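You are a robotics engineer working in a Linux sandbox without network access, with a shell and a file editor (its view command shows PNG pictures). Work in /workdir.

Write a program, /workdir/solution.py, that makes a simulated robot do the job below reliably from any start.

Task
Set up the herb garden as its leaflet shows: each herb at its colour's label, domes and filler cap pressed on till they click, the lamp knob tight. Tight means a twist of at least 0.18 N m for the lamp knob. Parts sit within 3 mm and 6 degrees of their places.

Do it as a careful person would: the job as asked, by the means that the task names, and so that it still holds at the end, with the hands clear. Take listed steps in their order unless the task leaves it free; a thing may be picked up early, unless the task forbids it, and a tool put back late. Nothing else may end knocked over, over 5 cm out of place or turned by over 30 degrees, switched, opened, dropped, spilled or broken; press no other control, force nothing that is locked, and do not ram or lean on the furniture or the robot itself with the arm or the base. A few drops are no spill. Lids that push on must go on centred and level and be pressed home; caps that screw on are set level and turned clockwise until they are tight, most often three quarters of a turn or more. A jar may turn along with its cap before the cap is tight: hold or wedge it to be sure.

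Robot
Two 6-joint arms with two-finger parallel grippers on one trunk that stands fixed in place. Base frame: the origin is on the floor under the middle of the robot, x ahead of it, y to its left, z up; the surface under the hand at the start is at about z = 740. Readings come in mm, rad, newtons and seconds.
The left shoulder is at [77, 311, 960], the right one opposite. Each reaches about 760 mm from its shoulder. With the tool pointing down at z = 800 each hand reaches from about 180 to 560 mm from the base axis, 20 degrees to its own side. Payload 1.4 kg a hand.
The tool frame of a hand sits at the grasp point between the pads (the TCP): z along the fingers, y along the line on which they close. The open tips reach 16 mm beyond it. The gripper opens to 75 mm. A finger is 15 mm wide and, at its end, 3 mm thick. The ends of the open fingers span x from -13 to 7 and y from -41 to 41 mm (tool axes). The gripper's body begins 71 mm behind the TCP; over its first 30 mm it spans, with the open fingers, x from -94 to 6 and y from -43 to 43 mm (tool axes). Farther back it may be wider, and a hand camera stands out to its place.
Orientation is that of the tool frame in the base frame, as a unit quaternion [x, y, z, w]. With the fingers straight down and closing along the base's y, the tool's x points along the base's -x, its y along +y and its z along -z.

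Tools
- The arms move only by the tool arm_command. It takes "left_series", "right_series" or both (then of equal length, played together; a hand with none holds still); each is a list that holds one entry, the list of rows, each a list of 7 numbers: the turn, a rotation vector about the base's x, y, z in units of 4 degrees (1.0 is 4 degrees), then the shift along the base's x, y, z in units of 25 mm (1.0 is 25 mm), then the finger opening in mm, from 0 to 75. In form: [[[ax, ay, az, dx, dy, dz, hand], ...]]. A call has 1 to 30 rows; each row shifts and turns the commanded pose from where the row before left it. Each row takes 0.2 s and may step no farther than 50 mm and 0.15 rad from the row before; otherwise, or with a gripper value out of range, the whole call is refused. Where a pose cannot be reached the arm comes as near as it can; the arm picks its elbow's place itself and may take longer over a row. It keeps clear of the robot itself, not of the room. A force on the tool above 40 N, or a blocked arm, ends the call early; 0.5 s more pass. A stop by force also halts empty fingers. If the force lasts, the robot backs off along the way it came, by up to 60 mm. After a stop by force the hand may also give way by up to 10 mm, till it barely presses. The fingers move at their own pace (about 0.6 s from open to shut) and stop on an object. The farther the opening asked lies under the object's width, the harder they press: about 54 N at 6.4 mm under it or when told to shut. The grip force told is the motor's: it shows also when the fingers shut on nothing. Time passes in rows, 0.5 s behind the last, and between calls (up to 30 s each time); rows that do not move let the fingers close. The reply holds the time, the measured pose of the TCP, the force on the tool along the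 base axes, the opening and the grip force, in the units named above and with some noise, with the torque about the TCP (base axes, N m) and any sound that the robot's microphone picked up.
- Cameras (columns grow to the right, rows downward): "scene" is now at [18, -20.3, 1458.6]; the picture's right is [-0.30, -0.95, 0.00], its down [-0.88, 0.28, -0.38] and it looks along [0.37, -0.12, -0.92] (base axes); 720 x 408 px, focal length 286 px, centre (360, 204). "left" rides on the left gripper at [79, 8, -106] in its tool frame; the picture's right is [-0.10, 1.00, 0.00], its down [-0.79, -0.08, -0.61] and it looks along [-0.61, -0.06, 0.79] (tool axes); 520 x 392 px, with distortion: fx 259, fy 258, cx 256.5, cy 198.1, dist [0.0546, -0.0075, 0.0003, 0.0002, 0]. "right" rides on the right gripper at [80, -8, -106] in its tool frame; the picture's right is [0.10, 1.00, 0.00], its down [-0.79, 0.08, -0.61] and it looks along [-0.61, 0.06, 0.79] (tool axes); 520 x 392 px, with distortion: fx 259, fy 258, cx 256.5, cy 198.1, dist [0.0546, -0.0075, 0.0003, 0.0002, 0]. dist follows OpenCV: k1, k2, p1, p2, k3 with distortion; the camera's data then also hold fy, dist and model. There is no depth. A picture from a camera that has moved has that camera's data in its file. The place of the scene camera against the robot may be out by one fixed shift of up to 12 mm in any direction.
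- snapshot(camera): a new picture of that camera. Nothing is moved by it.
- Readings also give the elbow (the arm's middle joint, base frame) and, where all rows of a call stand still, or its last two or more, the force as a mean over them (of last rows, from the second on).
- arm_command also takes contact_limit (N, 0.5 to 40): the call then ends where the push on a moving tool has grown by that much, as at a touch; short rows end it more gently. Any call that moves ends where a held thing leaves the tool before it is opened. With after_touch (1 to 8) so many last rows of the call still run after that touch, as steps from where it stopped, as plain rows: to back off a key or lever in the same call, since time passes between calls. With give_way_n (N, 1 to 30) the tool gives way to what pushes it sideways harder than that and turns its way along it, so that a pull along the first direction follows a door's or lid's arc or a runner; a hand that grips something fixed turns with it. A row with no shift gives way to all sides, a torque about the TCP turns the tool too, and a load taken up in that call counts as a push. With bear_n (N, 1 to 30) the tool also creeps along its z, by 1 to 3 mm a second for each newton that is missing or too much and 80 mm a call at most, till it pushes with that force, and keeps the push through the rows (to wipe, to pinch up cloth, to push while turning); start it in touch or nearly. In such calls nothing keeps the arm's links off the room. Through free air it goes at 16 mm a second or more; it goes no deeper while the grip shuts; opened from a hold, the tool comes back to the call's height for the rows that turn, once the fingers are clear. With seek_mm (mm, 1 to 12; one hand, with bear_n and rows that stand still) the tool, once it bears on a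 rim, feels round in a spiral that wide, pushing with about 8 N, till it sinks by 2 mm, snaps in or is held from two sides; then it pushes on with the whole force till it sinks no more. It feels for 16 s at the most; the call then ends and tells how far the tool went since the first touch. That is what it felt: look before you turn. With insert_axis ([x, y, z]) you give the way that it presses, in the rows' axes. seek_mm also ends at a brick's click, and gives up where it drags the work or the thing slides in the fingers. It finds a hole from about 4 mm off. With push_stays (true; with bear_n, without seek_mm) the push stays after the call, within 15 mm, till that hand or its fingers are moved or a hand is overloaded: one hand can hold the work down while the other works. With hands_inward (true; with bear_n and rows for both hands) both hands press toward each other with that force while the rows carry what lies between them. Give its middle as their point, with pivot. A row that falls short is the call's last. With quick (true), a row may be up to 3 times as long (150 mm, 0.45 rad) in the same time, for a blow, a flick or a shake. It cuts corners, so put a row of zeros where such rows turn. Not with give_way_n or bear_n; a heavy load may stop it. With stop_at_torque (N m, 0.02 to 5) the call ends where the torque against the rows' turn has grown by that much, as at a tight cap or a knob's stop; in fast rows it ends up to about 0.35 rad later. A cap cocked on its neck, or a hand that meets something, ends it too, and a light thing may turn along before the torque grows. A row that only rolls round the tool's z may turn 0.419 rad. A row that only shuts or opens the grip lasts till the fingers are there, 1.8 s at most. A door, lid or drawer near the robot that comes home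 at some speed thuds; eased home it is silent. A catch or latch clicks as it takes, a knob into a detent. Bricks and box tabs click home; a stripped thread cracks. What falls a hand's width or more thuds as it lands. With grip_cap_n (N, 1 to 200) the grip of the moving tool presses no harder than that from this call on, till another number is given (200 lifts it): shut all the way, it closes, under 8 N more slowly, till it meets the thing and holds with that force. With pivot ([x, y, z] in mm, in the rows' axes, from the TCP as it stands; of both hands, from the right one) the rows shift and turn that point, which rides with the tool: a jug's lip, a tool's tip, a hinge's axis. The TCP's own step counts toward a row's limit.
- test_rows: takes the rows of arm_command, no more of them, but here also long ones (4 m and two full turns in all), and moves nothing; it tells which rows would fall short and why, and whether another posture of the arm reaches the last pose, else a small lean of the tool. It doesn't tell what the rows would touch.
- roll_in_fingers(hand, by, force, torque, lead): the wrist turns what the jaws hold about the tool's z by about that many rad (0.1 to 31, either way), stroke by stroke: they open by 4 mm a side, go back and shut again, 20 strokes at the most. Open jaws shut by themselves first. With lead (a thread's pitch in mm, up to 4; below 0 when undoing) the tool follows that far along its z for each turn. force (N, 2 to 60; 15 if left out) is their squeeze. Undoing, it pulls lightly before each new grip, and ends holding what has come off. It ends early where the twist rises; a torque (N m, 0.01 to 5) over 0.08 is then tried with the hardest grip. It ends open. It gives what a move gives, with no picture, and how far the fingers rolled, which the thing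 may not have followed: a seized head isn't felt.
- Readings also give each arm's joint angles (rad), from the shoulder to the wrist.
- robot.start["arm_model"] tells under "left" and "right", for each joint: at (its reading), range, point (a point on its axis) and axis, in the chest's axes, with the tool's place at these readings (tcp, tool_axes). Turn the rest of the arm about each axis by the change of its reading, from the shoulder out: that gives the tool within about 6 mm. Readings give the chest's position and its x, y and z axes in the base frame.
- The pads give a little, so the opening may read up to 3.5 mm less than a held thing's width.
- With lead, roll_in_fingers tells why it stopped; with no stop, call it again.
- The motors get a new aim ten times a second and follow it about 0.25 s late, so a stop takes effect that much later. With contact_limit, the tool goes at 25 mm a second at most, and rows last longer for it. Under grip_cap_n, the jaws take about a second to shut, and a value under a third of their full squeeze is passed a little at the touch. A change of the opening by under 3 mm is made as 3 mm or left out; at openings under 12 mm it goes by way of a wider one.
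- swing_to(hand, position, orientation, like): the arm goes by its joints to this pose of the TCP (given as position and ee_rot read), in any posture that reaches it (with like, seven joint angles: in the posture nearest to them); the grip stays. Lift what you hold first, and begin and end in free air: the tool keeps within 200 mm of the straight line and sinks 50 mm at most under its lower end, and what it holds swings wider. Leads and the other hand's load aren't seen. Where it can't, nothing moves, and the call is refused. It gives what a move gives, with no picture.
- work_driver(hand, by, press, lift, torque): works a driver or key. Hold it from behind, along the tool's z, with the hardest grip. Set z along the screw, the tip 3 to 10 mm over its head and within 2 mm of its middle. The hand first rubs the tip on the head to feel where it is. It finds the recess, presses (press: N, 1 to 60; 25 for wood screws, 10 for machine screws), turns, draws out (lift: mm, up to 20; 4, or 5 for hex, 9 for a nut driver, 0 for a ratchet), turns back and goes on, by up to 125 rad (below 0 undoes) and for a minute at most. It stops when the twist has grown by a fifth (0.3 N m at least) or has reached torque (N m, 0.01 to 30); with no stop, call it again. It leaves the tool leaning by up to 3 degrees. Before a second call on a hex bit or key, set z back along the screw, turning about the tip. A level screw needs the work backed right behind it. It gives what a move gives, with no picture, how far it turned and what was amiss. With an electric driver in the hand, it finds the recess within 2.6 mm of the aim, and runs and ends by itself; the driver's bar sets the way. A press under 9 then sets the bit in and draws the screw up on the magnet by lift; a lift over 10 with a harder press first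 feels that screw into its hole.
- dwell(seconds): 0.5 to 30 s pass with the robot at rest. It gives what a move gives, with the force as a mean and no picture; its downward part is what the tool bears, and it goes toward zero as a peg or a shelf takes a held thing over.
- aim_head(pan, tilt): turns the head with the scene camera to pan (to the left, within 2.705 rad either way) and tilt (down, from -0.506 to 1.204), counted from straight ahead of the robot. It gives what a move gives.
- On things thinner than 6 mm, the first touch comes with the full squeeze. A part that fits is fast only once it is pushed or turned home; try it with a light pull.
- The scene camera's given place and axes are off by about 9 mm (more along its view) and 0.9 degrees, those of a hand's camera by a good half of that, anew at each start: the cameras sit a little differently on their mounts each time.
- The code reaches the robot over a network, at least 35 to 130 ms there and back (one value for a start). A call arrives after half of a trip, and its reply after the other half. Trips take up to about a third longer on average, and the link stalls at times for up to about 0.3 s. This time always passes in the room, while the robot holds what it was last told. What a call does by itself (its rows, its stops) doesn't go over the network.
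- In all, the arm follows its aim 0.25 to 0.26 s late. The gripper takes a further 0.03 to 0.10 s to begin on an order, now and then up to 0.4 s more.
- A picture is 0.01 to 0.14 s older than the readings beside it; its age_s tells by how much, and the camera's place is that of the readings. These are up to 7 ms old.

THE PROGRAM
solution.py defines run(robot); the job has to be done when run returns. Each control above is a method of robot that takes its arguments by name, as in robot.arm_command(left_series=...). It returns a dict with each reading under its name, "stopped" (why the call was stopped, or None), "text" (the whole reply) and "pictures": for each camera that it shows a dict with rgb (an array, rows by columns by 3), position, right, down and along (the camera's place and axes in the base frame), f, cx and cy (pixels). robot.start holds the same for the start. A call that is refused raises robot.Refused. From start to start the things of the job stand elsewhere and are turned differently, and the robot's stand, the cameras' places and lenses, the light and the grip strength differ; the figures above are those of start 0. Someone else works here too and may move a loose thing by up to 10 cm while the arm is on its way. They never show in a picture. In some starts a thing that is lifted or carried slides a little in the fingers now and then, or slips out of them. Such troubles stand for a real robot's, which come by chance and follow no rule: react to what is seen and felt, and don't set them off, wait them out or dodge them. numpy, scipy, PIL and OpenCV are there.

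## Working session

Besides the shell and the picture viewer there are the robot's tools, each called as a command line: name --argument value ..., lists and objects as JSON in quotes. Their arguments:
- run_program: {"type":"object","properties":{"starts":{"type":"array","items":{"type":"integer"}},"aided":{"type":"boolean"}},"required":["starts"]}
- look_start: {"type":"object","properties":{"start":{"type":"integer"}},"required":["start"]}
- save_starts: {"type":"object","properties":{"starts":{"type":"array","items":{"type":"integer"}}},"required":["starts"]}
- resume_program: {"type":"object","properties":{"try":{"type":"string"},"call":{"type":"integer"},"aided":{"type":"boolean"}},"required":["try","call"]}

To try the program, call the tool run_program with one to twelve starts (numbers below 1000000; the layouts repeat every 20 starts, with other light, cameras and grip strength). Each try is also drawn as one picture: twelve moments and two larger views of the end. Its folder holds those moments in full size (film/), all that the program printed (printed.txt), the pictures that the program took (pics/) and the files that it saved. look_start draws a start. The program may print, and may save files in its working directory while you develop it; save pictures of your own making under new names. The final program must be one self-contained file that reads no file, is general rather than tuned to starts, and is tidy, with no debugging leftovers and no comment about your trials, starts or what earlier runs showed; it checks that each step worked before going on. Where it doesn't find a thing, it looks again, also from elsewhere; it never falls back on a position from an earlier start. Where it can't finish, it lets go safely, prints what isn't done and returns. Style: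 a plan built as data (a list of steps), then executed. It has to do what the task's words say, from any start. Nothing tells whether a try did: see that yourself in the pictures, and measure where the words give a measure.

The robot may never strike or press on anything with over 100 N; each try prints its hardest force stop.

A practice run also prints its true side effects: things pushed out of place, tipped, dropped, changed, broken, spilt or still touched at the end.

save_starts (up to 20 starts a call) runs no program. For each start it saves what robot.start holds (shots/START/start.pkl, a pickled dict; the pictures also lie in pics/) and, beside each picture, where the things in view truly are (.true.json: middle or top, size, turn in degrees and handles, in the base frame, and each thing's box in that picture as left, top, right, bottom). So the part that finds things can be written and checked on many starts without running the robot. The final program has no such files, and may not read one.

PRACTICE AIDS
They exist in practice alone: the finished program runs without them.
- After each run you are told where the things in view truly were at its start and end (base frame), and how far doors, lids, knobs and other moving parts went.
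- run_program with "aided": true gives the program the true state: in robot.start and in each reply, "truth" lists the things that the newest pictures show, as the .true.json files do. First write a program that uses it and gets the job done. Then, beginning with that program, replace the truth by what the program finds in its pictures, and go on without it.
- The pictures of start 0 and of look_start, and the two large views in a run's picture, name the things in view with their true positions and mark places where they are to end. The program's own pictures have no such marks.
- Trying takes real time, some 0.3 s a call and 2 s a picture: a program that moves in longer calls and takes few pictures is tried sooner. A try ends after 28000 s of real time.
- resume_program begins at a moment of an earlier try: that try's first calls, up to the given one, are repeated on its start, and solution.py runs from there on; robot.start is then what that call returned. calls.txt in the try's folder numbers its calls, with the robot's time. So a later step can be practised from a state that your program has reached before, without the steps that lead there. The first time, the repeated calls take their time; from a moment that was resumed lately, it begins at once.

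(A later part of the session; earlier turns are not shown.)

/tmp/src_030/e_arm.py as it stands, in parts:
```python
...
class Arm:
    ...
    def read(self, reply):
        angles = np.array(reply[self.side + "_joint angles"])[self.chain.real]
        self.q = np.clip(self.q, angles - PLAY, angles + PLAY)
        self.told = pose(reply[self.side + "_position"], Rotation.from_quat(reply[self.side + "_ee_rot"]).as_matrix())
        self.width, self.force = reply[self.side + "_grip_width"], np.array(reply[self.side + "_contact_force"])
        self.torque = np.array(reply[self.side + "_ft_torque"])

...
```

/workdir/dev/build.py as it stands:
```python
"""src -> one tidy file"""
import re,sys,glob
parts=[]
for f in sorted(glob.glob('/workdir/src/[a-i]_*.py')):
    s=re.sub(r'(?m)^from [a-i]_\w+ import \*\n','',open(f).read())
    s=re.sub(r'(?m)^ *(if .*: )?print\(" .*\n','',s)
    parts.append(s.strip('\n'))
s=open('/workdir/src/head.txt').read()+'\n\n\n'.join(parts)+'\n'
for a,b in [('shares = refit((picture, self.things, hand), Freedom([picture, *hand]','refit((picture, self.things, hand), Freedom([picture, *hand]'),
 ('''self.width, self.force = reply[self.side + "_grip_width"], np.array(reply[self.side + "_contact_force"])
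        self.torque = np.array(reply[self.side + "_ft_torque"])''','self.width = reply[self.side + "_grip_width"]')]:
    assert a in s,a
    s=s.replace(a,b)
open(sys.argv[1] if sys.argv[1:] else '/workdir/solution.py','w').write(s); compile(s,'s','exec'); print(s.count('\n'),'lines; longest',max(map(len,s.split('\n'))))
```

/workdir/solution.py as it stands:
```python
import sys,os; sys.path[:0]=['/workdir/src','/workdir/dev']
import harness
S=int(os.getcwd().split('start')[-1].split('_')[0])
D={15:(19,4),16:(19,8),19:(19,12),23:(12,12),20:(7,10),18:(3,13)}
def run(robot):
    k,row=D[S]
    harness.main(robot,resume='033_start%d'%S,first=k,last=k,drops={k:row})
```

```bash
cd /workdir && cat src/a_geom.py; cat runs/033_start14/solution.py; cat dev/st.sh
```

```text
import contextlib
import dataclasses
import functools
import itertools

import cv2
import numpy as np
from scipy.linalg import block_diag
from scipy.ndimage import maximum_filter1d
from scipy.spatial import ConvexHull
from scipy.spatial.transform import Rotation

# ---------------------------------------------------------------- poses (4 x 4, mm)

UP = np.array([0.0, 0.0, 1.0])
TABLE = 745.0                                             # roughly; the pictures tell the rest


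def pose(at=(0, 0, 0), turn=None):
    T = np.eye(4)
    T[:3, 3] = at
    if turn is not None:
        T[:3, :3] = turn
    return T


def spin(vector):
    return cv2.Rodrigues(np.asarray(vector, float))[0]


def spin_of(turn):
    return Rotation.from_matrix(turn[:3, :3]).as_rotvec()


def about(axis, degrees):
    return spin(np.eye(3)["xyz".index(axis)] * np.radians(degrees))


def inverse(T):
    return pose(-T[:3, :3].T @ T[:3, 3], T[:3, :3].T)


def carry(T, points):
    return np.asarray(points, float) @ T[:3, :3].T + T[:3, 3]


def nudged(T, step):
    """T shifted by step[:3] and turned about its own origin by step[3:], in the outer axes."""
    return pose(T[:3, 3] + step[:3], spin(step[3:]) @ T[:3, :3])


def between(A, B):
    """The step that nudges A to B."""
    return np.r_[B[:3, 3] - A[:3, 3], spin_of(B[:3, :3] @ A[:3, :3].T)]


def blend(A, B, share):
    """A pose so far on the way from A to B, never turning through the back."""
    a, b = (pose(T[:3, 3], about("z", -yaw_of(T)) @ T[:3, :3]) for T in (A, B))
    yaw = np.radians(yaw_of(A) + share * (yaw_of(B) - yaw_of(A)))
    return nudged(nudged(a, share * between(a, b)), np.r_[0, 0, 0, yaw * UP])


def apart(A, B):
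    """How far two poses differ, in mm at a hand's breadth from their origins."""
    return np.linalg.norm(between(A, B) * np.repeat([1, 100], 3))


def yaw_of(T):
    return np.degrees(np.arctan2(-T[0, 1], T[1, 1]))


def lean_of(T):
    return np.degrees(np.arccos(np.clip(T[2, 2], -1, 1)))


def raised(T, height):
    return pose(height * UP) @ T


def lying(T, level):
    """The pose, flat on the table."""
    return pose((*T[:2, 3], level), about("z", yaw_of(T)))


def unit(v):
    return v / (np.linalg.norm(v, axis=-1, keepdims=True) + 1e-12)


def best(rated):
    """Of some (merit, item), the item with the greatest merit."""
    return max(rated, key=lambda pair: pair[0])[1]


# ---------------------------------------------------------------- shapes

MAT, GLASS, SHEEN = (122, 98, 80), (134, 134, 120), (200, 185, 165)


def ring(radius, z, half=(0, 0), at=(0, 0), n=10):
    """The line at `radius` round a rectangle of `half` sides: a circle, a rounded or (n = 0) a sharp rectangle."""
    points = []
    for k, sign in enumerate(np.array([(1, 1), (-1, 1), (-1, -1), (1, -1)])):
        if n == 0:
            points.append(sign * (np.array(half) + radius))
            continue
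        for a in (k + np.arange(n + any(half)) / n) * np.pi / 2:
            points.append(sign * half + radius * np.array([np.cos(a), np.sin(a)]))
    return np.c_[np.array(points) + at, np.full(len(points), float(z))]


def sweep(profile, half=(0, 0), at=(0, 0), n=10, tube=False):
    """A solid from rings (radius, z), listed from the bottom out, up and in again."""
    rings = [ring(r, z, half, at, n) for r, z in profile]
    m, count = len(rings[0]), len(rings)
    faces = []
    for k in range(count if tube else count - 1):
        a, b = k * m, (k + 1) % count * m
        for i in range(m):
            j = (i + 1) % m
            faces += [(a + i, a + j, b + j), (a + i, b + j, b + i)]
    if not tube:
        top = (count - 1) * m
        for i in range(1, m - 1):
            faces += [(0, i + 1, i), (top, top + i, top + i + 1)]
    return np.vstack(rings), np.array(faces)


def block(half, low, high, at=(0, 0)):
    return sweep([(0, low), (0, high)], half, at, 0)


def frame(half, wall, low, high, at=(0, 0)):
    return sweep([(0, low), (wall, low), (wall, high), (0, high)], half, at, 0, True)


def hull(points):
    points = np.array(points, float)
    h = ConvexHull(points, qhull_options="QJ")
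    faces = h.simplices.copy()
    a, b, c = points[faces].transpose(1, 0, 2)
    flip = np.sum(np.cross(b - a, c - a) * h.equations[:, :3], 1) < 0
    faces[flip] = faces[flip, ::-1]
    return points, faces


def patch(line):
    """A flat mark that looks up: a label, or the mouth of a hole."""
    return line + 0.02 * UP, np.array([(0, i, i + 1) for i in range(1, len(line) - 1)])


class Shape:
    """Coloured solids; gives the edges that a camera would see, and what a ray meets."""

    def __init__(self, solids):
        self.clear, self.shiny = solids[0][0] == GLASS, solids[0][0] == SHEEN
        starts = np.cumsum([0] + [len(points) for _, (points, _) in solids])
        self.points = np.vstack([points for _, (points, _) in solids])
        self.faces = np.vstack([faces + start for (_, (_, faces)), start in zip(solids, starts)])
        self.colours = np.vstack([np.tile(colour, (len(faces), 1)) for colour, (_, faces) in solids]).astype(float)
        a, b, c = self.points[self.faces].transpose(1, 0, 2)
        self.normals = unit(np.cross(b - a, c - a))
        sides = {}
        for k, face in enumerate(self.faces.tolist()):
            for i, j in zip(face, face[1:] + face[:1]):
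                sides[i, j] = k
        edges = np.array([(i, j, k, sides.get((j, i), k)) for (i, j), k in sides.items() if i < j or (j, i) not in sides])
        bend = np.sum(self.normals[edges[:, 2]] * self.normals[edges[:, 3]], 1)
        bend[edges[:, 2] == edges[:, 3]] = 0
        edges, self.sharp = edges[bend < 0.99999], bend[bend < 0.99999] < 0.6
        self.ends, self.left, self.right = edges[:, :2], self.normals[edges[:, 2]], self.normals[edges[:, 3]]
        self.middle = (self.points.min(0) + self.points.max(0)) / 2
        self.radius = np.linalg.norm(self.points - self.middle, axis=1).max()

    def depth(self, turn):
        """How far it reaches below its origin when turned so."""
        return -(self.points @ turn[2, :3]).min()

    def outline(self, eye, focal, spacing):
        """Edge numbers and places along them, about `spacing` pixels apart, seen from `eye`."""
        a, b = self.points[self.ends].transpose(1, 0, 2)
        sight = eye - (a + b) / 2
        distance = np.maximum(np.linalg.norm(sight, axis=1), 30)
        left, right = np.sum(self.left * sight, 1) > 0, np.sum(self.right * sight, 1) > 0
        seen = np.flatnonzero((left != right) | (self.sharp & left & right))
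        length = np.linalg.norm(np.cross((b - a)[seen], unit(sight[seen])), axis=1) * focal / distance[seen]
        total = np.r_[0, np.cumsum(length)]
        marks = np.arange(spacing / 2, total[-1], spacing)
        k = np.searchsorted(total, marks) - 1
        return seen[k], (marks - total[k]) / length[k]

    @functools.lru_cache(maxsize=None)
    def skin(self, spacing):
        """Points all over the faces, about so far apart."""
        found = []
        for a, b, c in self.points[self.faces]:
            n = int(np.linalg.norm([b - a, c - b, a - c], axis=1).max() / spacing * 2) + 1
            i, j = np.nonzero(np.add.outer(range(n + 1), range(n + 1)) <= n)
            found.append(a + np.outer(i / n, b - a) + np.outer(j / n, c - a))
        found = np.vstack([self.points] + found)
        return found[np.unique(np.round(found / spacing), axis=0, return_index=True)[1]]

    def cast(self, eye, rays):
        """For unit rays from `eye`: the numbers of those that meet a face, how far off, and which face."""
        towards = self.middle - eye
        near = np.flatnonzero(towards @ towards - np.maximum(rays @ towards, 0) ** 2 < self.radius ** 2)
        front = np.flatnonzero(np.sum((self.points[self.faces[:, 0]] - eye) * self.normals, 1) < 0)
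        if not len(near) or not len(front):
            return near[:0], near[:0], near[:0]
        a, b, c = (self.points[self.faces[front]] - eye).transpose(1, 0, 2)
        u, v, w = (rays[near] @ np.cross(p, q).T for p, q in ((b, a), (c, b), (a, c)))
        i, j = np.nonzero((u >= 0) & (v >= 0) & (w >= 0))
        return near[i], np.sum(a * np.cross(c, b), 1)[j] / (u[i, j] + v[i, j] + w[i, j] + 1e-9), front[j]


class Ground(Shape):
    """The mat: its rim is a landmark, and it hides nothing."""

    def outline(self, eye, focal, spacing):
        return super().outline(eye, focal, 2.5 * spacing)

    def cast(self, eye, rays):
        return np.zeros((3, 0), int)


def cast(things, eye, rays):
    """Distance, shaded colour and number (-1: none) of the first thing on each ray; things are (shape, pose)."""
    depth, colour, owner = np.full(len(rays), 1e4), np.tile(np.array(MAT, float), (len(rays), 1)), np.full(len(rays), -1)
    for k, (shape, T) in enumerate(things):
        i, far, face = shape.cast(carry(inverse(T), eye), rays @ T[:3, :3])
        order = np.argsort(-far)
        order = order[far[order] < depth[i[order]]]
        i, face = i[order], face[order]
        depth[i], owner[i] = far[order], k
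        colour[i] = shape.colours[face] * (1 - (0.15 if shape.clear else 0.38) * (1 - shape.normals[face] @ T[2, :3]))[:, None]
    return depth, colour, owner


# ---------------------------------------------------------------- pictures

def hues(colour):
    """Log brightness, redness and yellowness."""
    red, green, blue = np.moveaxis(np.maximum(np.asarray(colour, np.float32)[..., :3], 0), -1, 0)
    total = red + green + blue + 60
    return np.stack([np.log(total), (red - green) / total, (green - blue) / total], -1)


def kinship(seen, expected):
    """From 1 for hues that the same stuff shows in some light, to 0."""
    miss, vivid = (seen - expected) ** 2, 0.022 + 0.3 * np.linalg.norm(expected[..., 1:], axis=-1)
    return np.exp(-0.5 * (miss[..., 0] / 0.3 ** 2 + (miss[..., 1] + miss[..., 2]) / vivid ** 2))


class Picture:
    """tone holds the colours, balanced on the mat, and as a fourth channel the green tint of clear plastic."""

    def __init__(self, data):
        self.rgb = np.asarray(data["rgb"])
        self.height, self.width = self.rgb.shape[:2]
        self.focal = np.array([data["f"], data.get("fy", data["f"])], float)
        self.centre = np.array([data["cx"], data["cy"]], float) - 0.5 * ("dist" not in data)
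        self.dist = np.array(data.get("dist", np.zeros(5)), float)
        axes = np.array([data["right"], data["down"], data["along"]], float).T
        self.told = pose(data["position"], Rotation.from_matrix(axes).as_matrix())
        self.pose = self.told
        tone = cv2.GaussianBlur(self.rgb.astype(np.float32), (0, 0), 0.6)
        grid = np.mgrid[4:self.width:6, 4:self.height:6].reshape(2, -1).T
        x, y, _ = self.on_level(grid, TABLE).T
        colours = tone[grid[:, 1], grid[:, 0]][(np.abs(x - 480) < 200) & (np.abs(y) < 360)]
        mat = np.array(MAT) * (0.97, 1.04, 1.08)
        for width in (0.03, 0.02, 0.015, 0.015):
            weight = np.exp(-0.5 * np.sum(((hues(colours) - hues(mat)) / [10 * width, width, width]) ** 2, 1))
            mat = (weight @ colours + 10 * mat) / (weight.sum() + 10)
        tone *= MAT / mat
        tint = cv2.GaussianBlur(np.clip(-2000 * hues(tone)[..., 1], -160, 10), (0, 0), 1.2)
        self.tone = np.dstack([tone, tint])

    def blurred(self, sigma):
        return cv2.GaussianBlur(self.tone, (0, 0), max(sigma, 0.1))

    def pixels(self, local):
        """Pixels of points given in the camera's frame."""
        flat = local[..., :2] / np.maximum(local[..., 2:], 1e-3)
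        r2 = np.minimum(np.sum(flat ** 2, -1, keepdims=True), 3)
        k1, k2, p1, p2, k3 = self.dist
        x, y = flat[..., :1], flat[..., 1:]
        skew = np.concatenate([2 * p1 * x * y + p2 * (r2 + 2 * x * x), p1 * (r2 + 2 * y * y) + 2 * p2 * x * y], -1)
        return (flat * (1 + r2 * (k1 + r2 * (k2 + r2 * k3))) + skew) * self.focal + self.centre

    def project(self, points):
        return self.pixels(carry(inverse(self.pose), points))

    def rays(self, pixels):
        K = np.array([[self.focal[0], 0, self.centre[0]], [0, self.focal[1], self.centre[1]], [0, 0, 1]])
        flat = cv2.undistortPoints(np.asarray(pixels, float).reshape(-1, 1, 2), K, self.dist)[:, 0]
        return unit(np.c_[flat, np.ones(len(flat))] @ self.pose[:3, :3].T)

    def on_level(self, pixels, z):
        rays, eye = self.rays(pixels), self.pose[:3, 3]
        return eye + rays * ((z - eye[2]) / np.minimum(rays[:, 2:], -1e-3))

    def inside(self, pixels, border=3):
        return np.all((pixels > border) & (pixels < [self.width - 1 - border, self.height - 1 - border]), -1)

    def sample(self, pixels, image=None):
        pixels = np.asarray(pixels, np.float32)
        grid = pixels.reshape(len(pixels), -1, 2)
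        image = self.tone if image is None else image
        out = np.vstack([cv2.remap(image, g[..., 0], g[..., 1], cv2.INTER_LINEAR, borderMode=cv2.BORDER_REPLICATE)
                         for g in np.array_split(grid, len(grid) // 30000 + 1)])
        return out.reshape(pixels.shape[:-1] + image.shape[2:])

    def edges(self, pixels, normals, contrast, reach, floor=2.0):
        """For each point the offset of the likeliest edge along its normal, and that edge's weight (0: none)."""
        steps = np.arange(-reach - 1, reach + 1.01, 0.5)
        line = pixels[:, None] + steps[:, None] * normals[:, None]
        side = 1.2 * normals[:, None, ::-1] * [1, -1]
        colour = (self.sample(line - side) + self.sample(line) + self.sample(line + side)) / 3
        change = colour[:, 2:] - colour[:, :-2]
        known = np.linalg.norm(contrast, axis=1, keepdims=True) > 12
        slope = np.where(known, np.einsum("nkc,nc->nk", change, unit(contrast)), np.linalg.norm(change[..., :3], axis=2)) / 3 ** 0.5
        before, at, after, steps = slope[:, :-2], slope[:, 1:-1], slope[:, 2:], steps[2:-2]
        peak = (at >= before) & (at > after) & (at > floor)
        merit = peak * np.sqrt(np.abs(at)) * np.exp(-0.5 * (steps / (0.6 * reach)) ** 2)
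        row, k = np.arange(len(pixels)), merit.argmax(1)
        before, at, after = before[row, k], at[row, k], after[row, k]
        offset = steps[k] + 0.25 * (after - before) / np.maximum(2 * at - before - after, 1e-6)
        found = peak[row, k]
        return np.where(found, offset, 0), found * np.where(known[:, 0], 1, 0.3) * at ** 2 / (at ** 2 + (2.5 * floor) ** 2)
import sys,os; sys.path[:0]=['/workdir/src','/workdir/dev']
import harness
S=int(os.getcwd().split('start')[-1])
D={12: {3:6, 8:8, 20:5},13: {4:8, 12:6, 20:10},14: {3:10, 16:7, 20:14},15: {4:12, 6:9, 19:4},16: {3:3, 9:12, 19:8},17: {4:4, 13:10, 21:8},
18: {3:13, 17:11, 21:14},19: {6:14, 10:4, 19:12},20: {7:10, 14:3, 20:18},21: {11:8, 15:4, 21:4},22: {6:5, 18:13, 20:8},23: {4:15, 12:12, 19:15}}
def run(robot):
    harness.main(robot,drops=D[S])
#!/bin/bash
# st.sh RUN_START step [maxlines] [width]
awk -v s="$2" '/^== STEP/{p=($3==s)} p' /workdir/runs/$(printf %03d ${1%_*})_start${1#*_}/log.txt | sed -E 's/ fix\[([^ ]+ [^ ]+ [^ ]+)[^]]*\]/ f[\1]/' | cut -c1-${4:-200} | head -${3:-40}
```

```bash
cd /workdir && python dev/build.py && cp solution.py dev/sol_036.py && grep -n "print(" solution.py && python - <<'E'
import ast,re
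s=open('/workdir/solution.py').read(); t=ast.parse(s)
names=[n.name for n in ast.walk(t) if isinstance(n,(ast.FunctionDef,ast.ClassDef))]
names+=[x.id for n in t.body if isinstance(n,ast.Assign) for tg in n.targets for x in ast.walk(tg) if isinstance(x,ast.Name)]
print([n for n in set(names) if len(re.findall(r'\b%s\b'%n,s))<2])
print([(i+1,len(l)) for i,l in enumerate(s.split('\n')) if len(l)>140])
E
```

```text
1971 lines; longest 152
1962:            print(f"{words}: {trouble}")
1971:    print("not done: " + "; ".join(undone) if undone else "the herb garden is set up")
['run']
[(415, 141), (427, 142), (799, 152), (976, 148), (1470, 143), (1765, 142)]
```

run_program --starts '[44,45,46,47,48,49,50,51,52,53,54,55]'

```text
start 44: the program ran to its end; ended at 1233 s after 727 calls; force stops 0; side effects: none; picture: runs/036_start44/film.png
truly, at the start (base frame, mm): water pump middle [510.0, 265.0, 771.0], turned -90.0 degrees; pump filter middle [510.0, 191.0, 766.0], turned -90.0 degrees; grow deck middle [393.0, -40.0, 763.0], turned -90.0 degrees; grow basket middle [434.0, 265.0, 773.0], turned -90.0 degrees; basil plug middle [357.0, 118.0, 777.0], turned -90.0 degrees; grow basket middle [434.0, 191.0, 773.0], turned -90.0 degrees; dill plug middle [417.0, 118.0, 777.0], turned -90.0 degrees; grow basket middle [362.0, 265.0, 773.0], turned -90.0 degrees; thyme plug middle [477.0, 118.0, 777.0], turned -90.0 degrees; grow basket middle [362.0, 191.0, 773.0], turned -90.0 degrees; chive plug middle [537.0, 118.0, 777.0], turned -90.0 degrees; lamp mast middle [617.0, 125.0, 833.0], turned -90.0 degrees; grow lamp middle [570.0, -280.0, 762.0], turned -90.0 degrees; filler cap middle [582.0, 265.0, 759.0], turned -90.0 degrees;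 grow dome middle [360.0, -215.0, 767.0], turned -90.0 degrees; grow dome middle [360.0, -297.0, 767.0], turned -90.0 degrees
truly, at the end (base frame, mm): grow deck middle [548.0, -35.0, 814.0], turned -89.0 degrees; grow basket middle [522.0, 16.0, 798.0], turned -104.0 degrees; basil plug middle [583.0, 18.0, 806.0], turned -86.0 degrees; grow basket middle [523.0, -87.0, 798.0], turned -127.0 degrees; thyme plug middle [522.0, 16.0, 806.0], turned -90.0 degrees; grow basket middle [583.0, 18.0, 798.0], turned -90.0 degrees; chive plug middle [524.0, -87.0, 806.0], turned -42.0 degrees; lamp mast middle [632.0, -33.0, 845.0], turned -89.0 degrees; grow lamp middle [579.0, -34.0, 910.0], turned -90.0 degrees; filler cap middle [504.0, -36.0, 814.0], turned -119.0 degrees; grow dome middle [583.0, 18.0, 833.0], turned -91.0 degrees; grow dome middle [523.0, -87.0, 833.0], turned -74.0 degrees; grow dome middle [522.0, 16.0, 833.0], turned -60.0 degrees; lamp knob middle [630.0, -33.0, 924.0], turned -119.0 degrees; dryer ball middle [597.0, 395.0, 772.0], turned -90.0 degrees; wooden tray middle [590.0, -480.0, 756.0], turned -90.0 degrees
the herb garden is set up

start 45: the program ran to its end; ended at 1265 s after 769 calls; force stops 0; side effects: none; picture: runs/036_start45/film.png
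truly, at the start (base frame, mm): water pump middle [510.0, 265.0, 771.0], turned -90.0 degrees; pump filter middle [510.0, 191.0, 766.0], turned -90.0 degrees; grow deck middle [393.0, -40.0, 763.0], turned -90.0 degrees; grow basket middle [434.0, 265.0, 773.0], turned -90.0 degrees; basil plug middle [357.0, 118.0, 777.0], turned -90.0 degrees; grow basket middle [434.0, 191.0, 773.0], turned -90.0 degrees; dill plug middle [417.0, 118.0, 777.0], turned -90.0 degrees; grow basket middle [362.0, 265.0, 773.0], turned -90.0 degrees; thyme plug middle [477.0, 118.0, 777.0], turned -90.0 degrees; grow basket middle [362.0, 191.0, 773.0], turned -90.0 degrees; chive plug middle [537.0, 118.0, 777.0], turned -90.0 degrees; lamp mast middle [617.0, 125.0, 833.0], turned -90.0 degrees; grow lamp middle [570.0, -280.0, 762.0], turned -90.0 degrees; filler cap middle [582.0, 265.0, 759.0], turned -90.0 degrees; grow dome middle [360.0, -215.0, 767.0], turned -90.0 degrees; grow dome middle [360.0, -297.0, 767.0], turned -90.0 degrees
truly, at the end (base frame, mm): grow deck middle [544.0, -39.0, 814.0], turned -89.0 degrees; grow basket middle [516.0, 12.0, 798.0], turned -104.0 degrees; basil plug middle [579.0, 13.0, 806.0], turned -84.0 degrees; grow basket middle [580.0, -91.0, 798.0], turned -104.0 degrees; grow basket middle [518.0, -91.0, 798.0], turned -119.0 degrees; thyme plug middle [516.0, 12.0, 806.0], turned -90.0 degrees; grow basket middle [579.0, 13.0, 798.0], turned -87.0 degrees; chive plug middle [518.0, -92.0, 806.0], turned -45.0 degrees; lamp mast middle [628.0, -38.0, 845.0], turned -89.0 degrees; grow lamp middle [575.0, -39.0, 910.0], turned -89.0 degrees; filler cap middle [500.0, -40.0, 814.0], turned -104.0 degrees; grow dome middle [579.0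, 13.0, 833.0], turned -88.0 degrees; grow dome middle [518.0, -91.0, 833.0], turned -74.0 degrees; grow dome middle [580.0, -91.0, 833.0], turned -73.0 degrees; grow dome middle [516.0, 12.0, 833.0], turned -73.0 degrees; lamp knob middle [627.0, -38.0, 924.0], turned -138.0 degrees
the herb garden is set up

start 46: the program ran to its end; ended at 1246 s after 747 calls; force stops 0; side effects: none; picture: runs/036_start46/film.png
truly, at the start (base frame, mm): water pump middle [510.0, 265.0, 771.0], turned -90.0 degrees; pump filter middle [510.0, 191.0, 766.0], turned -90.0 degrees; grow deck middle [393.0, -40.0, 763.0], turned -90.0 degrees; grow basket middle [434.0, 265.0, 773.0], turned -90.0 degrees; basil plug middle [357.0, 118.0, 777.0], turned -90.0 degrees; grow basket middle [434.0, 191.0, 773.0], turned -90.0 degrees; dill plug middle [417.0, 118.0, 777.0], turned -90.0 degrees; grow basket middle [362.0, 265.0, 773.0], turned -90.0 degrees; thyme plug middle [477.0, 118.0, 777.0], turned -90.0 degrees; grow basket middle [362.0, 191.0, 773.0], turned -90.0 degrees; chive plug middle [537.0, 118.0, 777.0], turned -90.0 degrees; lamp mast middle [617.0, 125.0, 833.0], turned -90.0 degrees; grow lamp middle [570.0, -280.0, 762.0], turned -90.0 degrees; filler cap middle [582.0, 265.0, 759.0], turned -90.0 degrees; grow dome middle [360.0, -215.0, 767.0], turned -90.0 degrees; grow dome middle [360.0, -297.0, 767.0], turned -90.0 degrees
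truly, at the end (base frame, mm): grow deck middle [549.0, -28.0, 814.0], turned -89.0 degrees; grow basket middle [523.0, 24.0, 798.0], turned -102.0 degrees; basil plug middle [585.0, 24.0, 806.0], turned -90.0 degrees; grow basket middle [586.0, -79.0, 798.0], turned -121.0 degrees; grow basket middle [524.0, -80.0, 798.0], turned -120.0 degrees; thyme plug middle [523.0, 24.0, 806.0], turned -90.0 degrees; grow basket middle [585.0, 24.0, 798.0], turned -90.0 degrees; chive plug middle [525.0, -80.0, 806.0], turned -44.0 degrees; lamp mast middle [633.0, -27.0, 845.0], turned -89.0 degrees; grow lamp middle [580.0, -28.0, 910.0], turned -89.0 degrees; filler cap middle [505.0, -28.0, 814.0], turned -105.0 degrees; grow dome middle [585.0, 24.0, 833.0], turned -91.0 degrees; grow dome middle [524.0, -80.0, 833.0], turned -75.0 degrees; grow dome middle [523.0, 24.0, 833.0], turned -60.0 degrees; lamp knob middle [632.0, -27.0, 924.0], turned -118.0 degrees; dryer ball middle [597.0, 395.0, 772.0], turned -90.0 degrees
the herb garden is set up

start 47: the program ran to its end; ended at 1218 s after 730 calls; force stops 0; side effects: none; picture: runs/036_start47/film.png
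truly, at the start (base frame, mm): water pump middle [510.0, 265.0, 771.0], turned -90.0 degrees; pump filter middle [510.0, 191.0, 766.0], turned -90.0 degrees; grow deck middle [393.0, -40.0, 763.0], turned -90.0 degrees; grow basket middle [434.0, 265.0, 773.0], turned -90.0 degrees; basil plug middle [357.0, 118.0, 777.0], turned -90.0 degrees; grow basket middle [434.0, 191.0, 773.0], turned -90.0 degrees; dill plug middle [417.0, 118.0, 777.0], turned -90.0 degrees; grow basket middle [362.0, 265.0, 773.0], turned -90.0 degrees; thyme plug middle [477.0, 118.0, 777.0], turned -90.0 degrees; grow basket middle [362.0, 191.0, 773.0], turned -90.0 degrees; chive plug middle [537.0, 118.0, 777.0], turned -90.0 degrees; lamp mast middle [617.0, 125.0, 833.0], turned -90.0 degrees; grow lamp middle [570.0, -280.0, 762.0], turned -90.0 degrees; filler cap middle [582.0, 265.0, 759.0], turned -90.0 degrees; grow dome middle [360.0, -215.0, 767.0], turned -90.0 degrees; grow dome middle [360.0, -297.0, 767.0], turned -90.0 degrees
truly, at the end (base frame, mm): grow deck middle [554.0, -35.0, 814.0], turned -90.0 degrees; grow basket middle [527.0, 16.0, 798.0], turned -106.0 degrees; basil plug middle [589.0, 17.0, 806.0], turned -89.0 degrees; grow basket middle [589.0, -86.0, 798.0], turned -106.0 degrees; grow basket middle [528.0, -87.0, 798.0], turned -118.0 degrees; thyme plug middle [527.0, 16.0, 806.0], turned -90.0 degrees; grow basket middle [589.0, 17.0, 798.0], turned -90.0 degrees; chive plug middle [528.0, -87.0, 806.0], turned -44.0 degrees; lamp mast middle [637.0, -35.0, 845.0], turned -90.0 degrees; grow lamp middle [584.0, -35.0, 910.0], turned -90.0 degrees; filler cap middle [510.0, -35.0, 814.0], turned -120.0 degrees; grow dome middle [589.0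, 17.0, 833.0], turned -91.0 degrees; grow dome middle [528.0, -87.0, 833.0], turned -75.0 degrees; grow dome middle [527.0, 16.0, 833.0], turned -54.0 degrees; lamp knob middle [636.0, -35.0, 924.0], turned -125.0 degrees; dryer ball middle [597.0, 395.0, 772.0], turned -90.0 degrees
the herb garden is set up

start 48: the program ran to its end; ended at 1266 s after 734 calls; force stops 0; side effects: none; picture: runs/036_start48/film.png
truly, at the start (base frame, mm): water pump middle [510.0, 265.0, 771.0], turned -90.0 degrees; pump filter middle [510.0, 191.0, 766.0], turned -90.0 degrees; grow deck middle [393.0, -40.0, 763.0], turned -90.0 degrees; grow basket middle [434.0, 265.0, 773.0], turned -90.0 degrees; basil plug middle [357.0, 118.0, 777.0], turned -90.0 degrees; grow basket middle [434.0, 191.0, 773.0], turned -90.0 degrees; dill plug middle [417.0, 118.0, 777.0], turned -90.0 degrees; grow basket middle [362.0, 265.0, 773.0], turned -90.0 degrees; thyme plug middle [477.0, 118.0, 777.0], turned -90.0 degrees; grow basket middle [362.0, 191.0, 773.0], turned -90.0 degrees; chive plug middle [537.0, 118.0, 777.0], turned -90.0 degrees; lamp mast middle [617.0, 125.0, 833.0], turned -90.0 degrees; grow lamp middle [570.0, -280.0, 762.0], turned -90.0 degrees; filler cap middle [582.0, 265.0, 759.0], turned -90.0 degrees; grow dome middle [360.0, -215.0, 767.0], turned -90.0 degrees; grow dome middle [360.0, -297.0, 767.0], turned -90.0 degrees
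truly, at the end (base frame, mm): grow deck middle [554.0, -30.0, 814.0], turned -89.0 degrees; grow basket middle [526.0, 21.0, 798.0], turned -123.0 degrees; basil plug middle [588.0, 22.0, 806.0], turned -88.0 degrees; grow basket middle [590.0, -81.0, 798.0], turned -120.0 degrees; grow basket middle [528.0, -83.0, 798.0], turned -119.0 degrees; thyme plug middle [526.0, 21.0, 806.0], turned -90.0 degrees; grow basket middle [588.0, 22.0, 798.0], turned -89.0 degrees; chive plug middle [528.0, -83.0, 806.0], turned -43.0 degrees; lamp mast middle [637.0, -29.0, 845.0], turned -89.0 degrees; grow lamp middle [584.0, -30.0, 910.0], turned -89.0 degrees; filler cap middle [510.0, -31.0, 814.0], turned -111.0 degrees; grow dome middle [588.0, 22.0, 833.0], turned -74.0 degrees; grow dome middle [528.0, -83.0, 833.0], turned -75.0 degrees; grow dome middle [590.0, -81.0, 833.0], turned -69.0 degrees; grow dome middle [526.0, 21.0, 833.0], turned -59.0 degrees; lamp knob middle [636.0, -29.0, 924.0], turned -138.0 degrees
lamp onto the mast: the lamp has slipped out of the fingers
the herb garden is set up

start 49: the program ran to its end; ended at 1249 s after 779 calls; force stops 0; side effects: none; picture: runs/036_start49/film.png
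truly, at the start (base frame, mm): water pump middle [510.0, 265.0, 771.0], turned -90.0 degrees; pump filter middle [510.0, 191.0, 766.0], turned -90.0 degrees; grow deck middle [393.0, -40.0, 763.0], turned -90.0 degrees; grow basket middle [434.0, 265.0, 773.0], turned -90.0 degrees; basil plug middle [357.0, 118.0, 777.0], turned -90.0 degrees; grow basket middle [434.0, 191.0, 773.0], turned -90.0 degrees; dill plug middle [417.0, 118.0, 777.0], turned -90.0 degrees; grow basket middle [362.0, 265.0, 773.0], turned -90.0 degrees; thyme plug middle [477.0, 118.0, 777.0], turned -90.0 degrees; grow basket middle [362.0, 191.0, 773.0], turned -90.0 degrees; chive plug middle [537.0, 118.0, 777.0], turned -90.0 degrees; lamp mast middle [617.0, 125.0, 833.0], turned -90.0 degrees; grow lamp middle [570.0, -280.0, 762.0], turned -90.0 degrees; filler cap middle [582.0, 265.0, 759.0], turned -90.0 degrees; grow dome middle [360.0, -215.0, 767.0], turned -90.0 degrees; grow dome middle [360.0, -297.0, 767.0], turned -90.0 degrees
truly, at the end (base frame, mm): grow deck middle [555.0, -40.0, 814.0], turned -89.0 degrees; grow basket middle [528.0, 12.0, 798.0], turned -104.0 degrees; basil plug middle [590.0, 13.0, 806.0], turned -90.0 degrees; grow basket middle [591.0, -92.0, 798.0], turned -103.0 degrees; grow basket middle [530.0, -92.0, 798.0], turned -122.0 degrees; thyme plug middle [528.0, 13.0, 806.0], turned -90.0 degrees; grow basket middle [590.0, 13.0, 798.0], turned -90.0 degrees; chive plug middle [530.0, -92.0, 806.0], turned -120.0 degrees; lamp mast middle [639.0, -38.0, 845.0], turned -89.0 degrees; grow lamp middle [586.0, -39.0, 910.0], turned -90.0 degrees; filler cap middle [511.0, -40.0, 814.0], turned -105.0 degrees; grow dome middle [590.0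, 13.0, 833.0], turned -90.0 degrees; grow dome middle [530.0, -92.0, 833.0], turned -75.0 degrees; grow dome middle [591.0, -92.0, 833.0], turned -75.0 degrees; grow dome middle [528.0, 12.0, 833.0], turned -59.0 degrees; lamp knob middle [638.0, -38.0, 924.0], turned -121.0 degrees
dome pressed on: the fingers missed the dome
the herb garden is set up

start 50: the program ran to its end; ended at 1362 s after 805 calls; force stops 0; side effects: none; picture: runs/036_start50/film.png
truly, at the start (base frame, mm): water pump middle [510.0, 265.0, 771.0], turned -90.0 degrees; pump filter middle [510.0, 191.0, 766.0], turned -90.0 degrees; grow deck middle [393.0, -40.0, 763.0], turned -90.0 degrees; grow basket middle [434.0, 265.0, 773.0], turned -90.0 degrees; basil plug middle [357.0, 118.0, 777.0], turned -90.0 degrees; grow basket middle [434.0, 191.0, 773.0], turned -90.0 degrees; dill plug middle [417.0, 118.0, 777.0], turned -90.0 degrees; grow basket middle [362.0, 265.0, 773.0], turned -90.0 degrees; thyme plug middle [477.0, 118.0, 777.0], turned -90.0 degrees; grow basket middle [362.0, 191.0, 773.0], turned -90.0 degrees; chive plug middle [537.0, 118.0, 777.0], turned -90.0 degrees; lamp mast middle [617.0, 125.0, 833.0], turned -90.0 degrees; grow lamp middle [570.0, -280.0, 762.0], turned -90.0 degrees; filler cap middle [582.0, 265.0, 759.0], turned -90.0 degrees; grow dome middle [360.0, -215.0, 767.0], turned -90.0 degrees; grow dome middle [360.0, -297.0, 767.0], turned -90.0 degrees
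truly, at the end (base frame, mm): grow deck middle [545.0, -33.0, 814.0], turned -90.0 degrees; grow basket middle [519.0, 19.0, 798.0], turned -15.0 degrees; basil plug middle [580.0, 19.0, 806.0], turned -87.0 degrees; grow basket middle [581.0, -85.0, 798.0], turned -105.0 degrees; grow basket middle [519.0, -85.0, 798.0], turned -119.0 degrees; thyme plug middle [519.0, 19.0, 806.0], turned -88.0 degrees; grow basket middle [580.0, 20.0, 798.0], turned -91.0 degrees; chive plug middle [519.0, -85.0, 806.0], turned -44.0 degrees; lamp mast middle [628.0, -31.0, 845.0], turned -90.0 degrees; grow lamp middle [575.0, -32.0, 910.0], turned -90.0 degrees; filler cap middle [501.0, -33.0, 814.0], turned -119.0 degrees; grow dome middle [580.0, 20.0, 833.0], turned -89.0 degrees; grow dome middle [519.0, -85.0, 833.0], turned -75.0 degrees; grow dome middle [581.0, -85.0, 833.0], turned -74.0 degrees; grow dome middle [519.0, 19.0, 833.0], turned -60.0 degrees; lamp knob middle [627.0, -31.0, 924.0], turned -135.0 degrees
basket into the deck: the basket is not where it was
the herb garden is set up

start 51: the program ran to its end; ended at 1254 s after 797 calls; force stops 0; side effects: none; picture: runs/036_start51/film.png
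truly, at the start (base frame, mm): water pump middle [510.0, 265.0, 771.0], turned -90.0 degrees; pump filter middle [510.0, 191.0, 766.0], turned -90.0 degrees; grow deck middle [393.0, -40.0, 763.0], turned -90.0 degrees; grow basket middle [434.0, 265.0, 773.0], turned -90.0 degrees; basil plug middle [357.0, 118.0, 777.0], turned -90.0 degrees; grow basket middle [434.0, 191.0, 773.0], turned -90.0 degrees; dill plug middle [417.0, 118.0, 777.0], turned -90.0 degrees; grow basket middle [362.0, 265.0, 773.0], turned -90.0 degrees; thyme plug middle [477.0, 118.0, 777.0], turned -90.0 degrees; grow basket middle [362.0, 191.0, 773.0], turned -90.0 degrees; chive plug middle [537.0, 118.0, 777.0], turned -90.0 degrees; lamp mast middle [617.0, 125.0, 833.0], turned -90.0 degrees; grow lamp middle [570.0, -280.0, 762.0], turned -90.0 degrees; filler cap middle [582.0, 265.0, 759.0], turned -90.0 degrees; grow dome middle [360.0, -215.0, 767.0], turned -90.0 degrees; grow dome middle [360.0, -297.0, 767.0], turned -90.0 degrees
truly, at the end (base frame, mm): grow deck middle [547.0, -35.0, 814.0], turned -89.0 degrees; grow basket middle [519.0, 16.0, 798.0], turned -105.0 degrees; basil plug middle [581.0, 17.0, 806.0], turned -89.0 degrees; grow basket middle [583.0, -87.0, 798.0], turned -104.0 degrees; dill plug middle [582.0, -87.0, 806.0], turned -110.0 degrees; grow basket middle [521.0, -88.0, 798.0], turned -120.0 degrees; thyme plug middle [519.0, 16.0, 806.0], turned -91.0 degrees; grow basket middle [581.0, 17.0, 798.0], turned -89.0 degrees; chive plug middle [521.0, -88.0, 806.0], turned -45.0 degrees; lamp mast middle [631.0, -34.0, 845.0], turned -89.0 degrees; grow lamp middle [577.0, -34.0, 910.0], turned -90.0 degrees; filler cap middle [503.0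, -36.0, 814.0], turned -105.0 degrees; grow dome middle [581.0, 17.0, 833.0], turned -74.0 degrees; grow dome middle [521.0, -88.0, 833.0], turned -74.0 degrees; grow dome middle [583.0, -87.0, 833.0], turned -74.0 degrees; grow dome middle [519.0, 16.0, 833.0], turned -74.0 degrees
the herb garden is set up

start 52: the program ran to its end; ended at 1247 s after 755 calls; force stops 0; side effects: none; picture: runs/036_start52/film.png
truly, at the start (base frame, mm): water pump middle [510.0, 265.0, 771.0], turned -90.0 degrees; pump filter middle [510.0, 191.0, 766.0], turned -90.0 degrees; grow deck middle [393.0, -40.0, 763.0], turned -90.0 degrees; grow basket middle [434.0, 265.0, 773.0], turned -90.0 degrees; basil plug middle [357.0, 118.0, 777.0], turned -90.0 degrees; grow basket middle [434.0, 191.0, 773.0], turned -90.0 degrees; dill plug middle [417.0, 118.0, 777.0], turned -90.0 degrees; grow basket middle [362.0, 265.0, 773.0], turned -90.0 degrees; thyme plug middle [477.0, 118.0, 777.0], turned -90.0 degrees; grow basket middle [362.0, 191.0, 773.0], turned -90.0 degrees; chive plug middle [537.0, 118.0, 777.0], turned -90.0 degrees; lamp mast middle [617.0, 125.0, 833.0], turned -90.0 degrees; grow lamp middle [570.0, -280.0, 762.0], turned -90.0 degrees; filler cap middle [582.0, 265.0, 759.0], turned -90.0 degrees; grow dome middle [360.0, -215.0, 767.0], turned -90.0 degrees; grow dome middle [360.0, -297.0, 767.0], turned -90.0 degrees
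truly, at the end (base frame, mm): grow deck middle [545.0, -41.0, 814.0], turned -90.0 degrees; grow basket middle [519.0, 11.0, 798.0], turned -105.0 degrees; basil plug middle [581.0, 11.0, 806.0], turned -89.0 degrees; grow basket middle [580.0, -94.0, 798.0], turned -105.0 degrees; grow basket middle [519.0, -93.0, 798.0], turned -120.0 degrees; thyme plug middle [519.0, 11.0, 806.0], turned -91.0 degrees; grow basket middle [581.0, 11.0, 798.0], turned -90.0 degrees; chive plug middle [518.0, -93.0, 806.0], turned -44.0 degrees; lamp mast middle [629.0, -42.0, 845.0], turned -90.0 degrees; grow lamp middle [576.0, -41.0, 910.0], turned -91.0 degrees; filler cap middle [501.0, -41.0, 814.0], turned -120.0 degrees; grow dome middle [581.0, 11.0, 833.0], turned -91.0 degrees; grow dome middle [519.0, -93.0, 833.0], turned -75.0 degrees; grow dome middle [580.0, -94.0, 833.0], turned -75.0 degrees; grow dome middle [519.0, 11.0, 833.0], turned -61.0 degrees; lamp knob middle [627.0, -42.0, 924.0], turned -137.0 degrees
the herb garden is set up

start 53: the program ran to its end; ended at 1228 s after 798 calls; force stops 0; side effects: none; picture: runs/036_start53/film.png
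truly, at the start (base frame, mm): water pump middle [510.0, 265.0, 771.0], turned -90.0 degrees; pump filter middle [510.0, 191.0, 766.0], turned -90.0 degrees; grow deck middle [393.0, -40.0, 763.0], turned -90.0 degrees; grow basket middle [434.0, 265.0, 773.0], turned -90.0 degrees; basil plug middle [357.0, 118.0, 777.0], turned -90.0 degrees; grow basket middle [434.0, 191.0, 773.0], turned -90.0 degrees; dill plug middle [417.0, 118.0, 777.0], turned -90.0 degrees; grow basket middle [362.0, 265.0, 773.0], turned -90.0 degrees; thyme plug middle [477.0, 118.0, 777.0], turned -90.0 degrees; grow basket middle [362.0, 191.0, 773.0], turned -90.0 degrees; chive plug middle [537.0, 118.0, 777.0], turned -90.0 degrees; lamp mast middle [617.0, 125.0, 833.0], turned -90.0 degrees; grow lamp middle [570.0, -280.0, 762.0], turned -90.0 degrees; filler cap middle [582.0, 265.0, 759.0], turned -90.0 degrees; grow dome middle [360.0, -215.0, 767.0], turned -90.0 degrees; grow dome middle [360.0, -297.0, 767.0], turned -90.0 degrees
truly, at the end (base frame, mm): grow deck middle [550.0, -35.0, 814.0], turned -89.0 degrees; grow basket middle [522.0, 16.0, 798.0], turned -104.0 degrees; basil plug middle [584.0, 18.0, 806.0], turned -92.0 degrees; grow basket middle [587.0, -86.0, 798.0], turned -120.0 degrees; dill plug middle [587.0, -86.0, 806.0], turned -104.0 degrees; grow basket middle [525.0, -87.0, 798.0], turned -119.0 degrees; thyme plug middle [522.0, 16.0, 806.0], turned -88.0 degrees; grow basket middle [585.0, 18.0, 798.0], turned -89.0 degrees; chive plug middle [525.0, -87.0, 806.0], turned -44.0 degrees; lamp mast middle [634.0, -32.0, 845.0], turned -89.0 degrees; grow lamp middle [581.0, -33.0, 910.0], turned -89.0 degrees; filler cap middle [506.0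, -36.0, 814.0], turned -119.0 degrees; grow dome middle [585.0, 18.0, 833.0], turned -74.0 degrees; grow dome middle [525.0, -87.0, 833.0], turned -74.0 degrees; grow dome middle [587.0, -86.0, 833.0], turned -74.0 degrees; grow dome middle [522.0, 16.0, 833.0], turned -74.0 degrees
the herb garden is set up

start 54: the program ran to its end; ended at 1322 s after 774 calls; force stops 0; side effects: none; picture: runs/036_start54/film.png
truly, at the start (base frame, mm): water pump middle [510.0, 265.0, 771.0], turned -90.0 degrees; pump filter middle [510.0, 191.0, 766.0], turned -90.0 degrees; grow deck middle [393.0, -40.0, 763.0], turned -90.0 degrees; grow basket middle [434.0, 265.0, 773.0], turned -90.0 degrees; basil plug middle [357.0, 118.0, 777.0], turned -90.0 degrees; grow basket middle [434.0, 191.0, 773.0], turned -90.0 degrees; dill plug middle [417.0, 118.0, 777.0], turned -90.0 degrees; grow basket middle [362.0, 265.0, 773.0], turned -90.0 degrees; thyme plug middle [477.0, 118.0, 777.0], turned -90.0 degrees; grow basket middle [362.0, 191.0, 773.0], turned -90.0 degrees; chive plug middle [537.0, 118.0, 777.0], turned -90.0 degrees; lamp mast middle [617.0, 125.0, 833.0], turned -90.0 degrees; grow lamp middle [570.0, -280.0, 762.0], turned -90.0 degrees; filler cap middle [582.0, 265.0, 759.0], turned -90.0 degrees; grow dome middle [360.0, -215.0, 767.0], turned -90.0 degrees; grow dome middle [360.0, -297.0, 767.0], turned -90.0 degrees
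truly, at the end (base frame, mm): grow deck middle [561.0, -21.0, 814.0], turned -83.0 degrees; grow basket middle [529.0, 28.0, 798.0], turned -97.0 degrees; basil plug middle [590.0, 35.0, 806.0], turned -89.0 degrees; grow basket middle [603.0, -68.0, 798.0], turned -98.0 degrees; grow basket middle [541.0, -76.0, 798.0], turned -106.0 degrees; thyme plug middle [529.0, 28.0, 806.0], turned -83.0 degrees; grow basket middle [589.0, 35.0, 798.0], turned -84.0 degrees; chive plug middle [542.0, -76.0, 806.0], turned -39.0 degrees; lamp mast middle [643.0, -10.0, 845.0], turned -83.0 degrees; grow lamp middle [591.0, -17.0, 910.0], turned -83.0 degrees; filler cap middle [517.0, -26.0, 814.0], turned -97.0 degrees; grow dome middle [589.0, 35.0, 833.0], turned -84.0 degrees; grow dome middle [541.0, -76.0, 833.0], turned -65.0 degrees; grow dome middle [529.0, 28.0, 833.0], turned -52.0 degrees; lamp knob middle [642.0, -10.0, 924.0], turned -148.0 degrees; dryer ball middle [597.0, 395.0, 772.0], turned -90.0 degrees
lamp onto the mast: the lamp has slipped out of the fingers
knob tight: the lamp is not where it was
knob tight: the right hand does not get to the lamp
the herb garden is set up

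start 55: the program ran to its end; ended at 1235 s after 775 calls; force stops 0; side effects: none; picture: runs/036_start55/film.png
truly, at the start (base frame, mm): water pump middle [510.0, 265.0, 771.0], turned -90.0 degrees; pump filter middle [510.0, 191.0, 766.0], turned -90.0 degrees; grow deck middle [393.0, -40.0, 763.0], turned -90.0 degrees; grow basket middle [434.0, 265.0, 773.0], turned -90.0 degrees; basil plug middle [357.0, 118.0, 777.0], turned -90.0 degrees; grow basket middle [434.0, 191.0, 773.0], turned -90.0 degrees; dill plug middle [417.0, 118.0, 777.0], turned -90.0 degrees; grow basket middle [362.0, 265.0, 773.0], turned -90.0 degrees; thyme plug middle [477.0, 118.0, 777.0], turned -90.0 degrees; grow basket middle [362.0, 191.0, 773.0], turned -90.0 degrees; chive plug middle [537.0, 118.0, 777.0], turned -90.0 degrees; lamp mast middle [617.0, 125.0, 833.0], turned -90.0 degrees; grow lamp middle [570.0, -280.0, 762.0], turned -90.0 degrees; filler cap middle [582.0, 265.0, 759.0], turned -90.0 degrees; grow dome middle [360.0, -215.0, 767.0], turned -90.0 degrees; grow dome middle [360.0, -297.0, 767.0], turned -90.0 degrees
truly, at the end (base frame, mm): grow deck middle [545.0, -34.0, 814.0], turned -89.0 degrees; grow basket middle [519.0, 17.0, 798.0], turned -106.0 degrees; basil plug middle [581.0, 18.0, 806.0], turned -89.0 degrees; grow basket middle [583.0, -86.0, 798.0], turned -119.0 degrees; grow basket middle [521.0, -87.0, 798.0], turned -120.0 degrees; thyme plug middle [519.0, 17.0, 806.0], turned -91.0 degrees; grow basket middle [581.0, 18.0, 798.0], turned -90.0 degrees; chive plug middle [521.0, -87.0, 806.0], turned -45.0 degrees; lamp mast middle [629.0, -33.0, 845.0], turned -89.0 degrees; grow lamp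 middle [576.0, -34.0, 910.0], turned -90.0 degrees; filler cap middle [501.0, -35.0, 814.0], turned -104.0 degrees; grow dome middle [581.0, 18.0, 833.0], turned -90.0 degrees; grow dome middle [521.0, -87.0, 833.0], turned -75.0 degrees; grow dome middle [519.0, 17.0, 833.0], turned -60.0 degrees; lamp knob middle [627.0, -33.0, 924.0], turned -118.0 degrees; dryer ball middle [597.0, 395.0, 772.0], turned -90.0 degrees
the herb garden is set up
```

```bash
cd /workdir && cmp solution.py dev/sol_036.py && ls runs/036_start54 runs/036_start54/film && ls runs/036_start54/pics | tail -5 && cat runs/036_start54/printed.txt && cat dev/mont.py
```

```text
runs/036_start54:
calls.txt
film
film.png
pics
printed.txt
solution.py

runs/036_start54/film:
00_0s.png
01_41s.png
02_92s.png
03_150s.png
04_216s.png
05_306s.png
06_433s.png
07_600s.png
08_780s.png
09_965s.png
10_1131s.png
11_1322s.png
825_right.png
827_right.json
827_right.png
829_right.json
829_right.png
lamp onto the mast: the lamp has slipped out of the fingers
knob tight: the lamp is not where it was
knob tight: the right hand does not get to the lamp
the herb garden is set up
import sys,cv2,numpy as np
# usage: mont.py out cols scale rot files...
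out,cols,sc,rot=sys.argv[1],int(sys.argv[2]),float(sys.argv[3]),int(sys.argv[4])
ims=[]
for f in sys.argv[5:]:
    im=cv2.imread(f)
    if rot and 'scene' not in f: im=im[::-1,::-1].copy()
    im=cv2.resize(im,None,fx=sc,fy=sc,interpolation=cv2.INTER_CUBIC if sc>1 else cv2.INTER_AREA)
    cv2.putText(im,f.split('/')[-1][:-4],(3,14),0,0.5,(0,255,255),1)
    ims.append(im)
h=max(i.shape[0] for i in ims); w=max(i.shape[1] for i in ims)
rows=(len(ims)+cols-1)//cols
M=np.zeros((rows*h,cols*w,3),np.uint8)
for k,i in enumerate(ims): M[k//cols*h:k//cols*h+i.shape[0],k%cols*w:k%cols*w+i.shape[1]]=i
cv2.imwrite(out,M)
```

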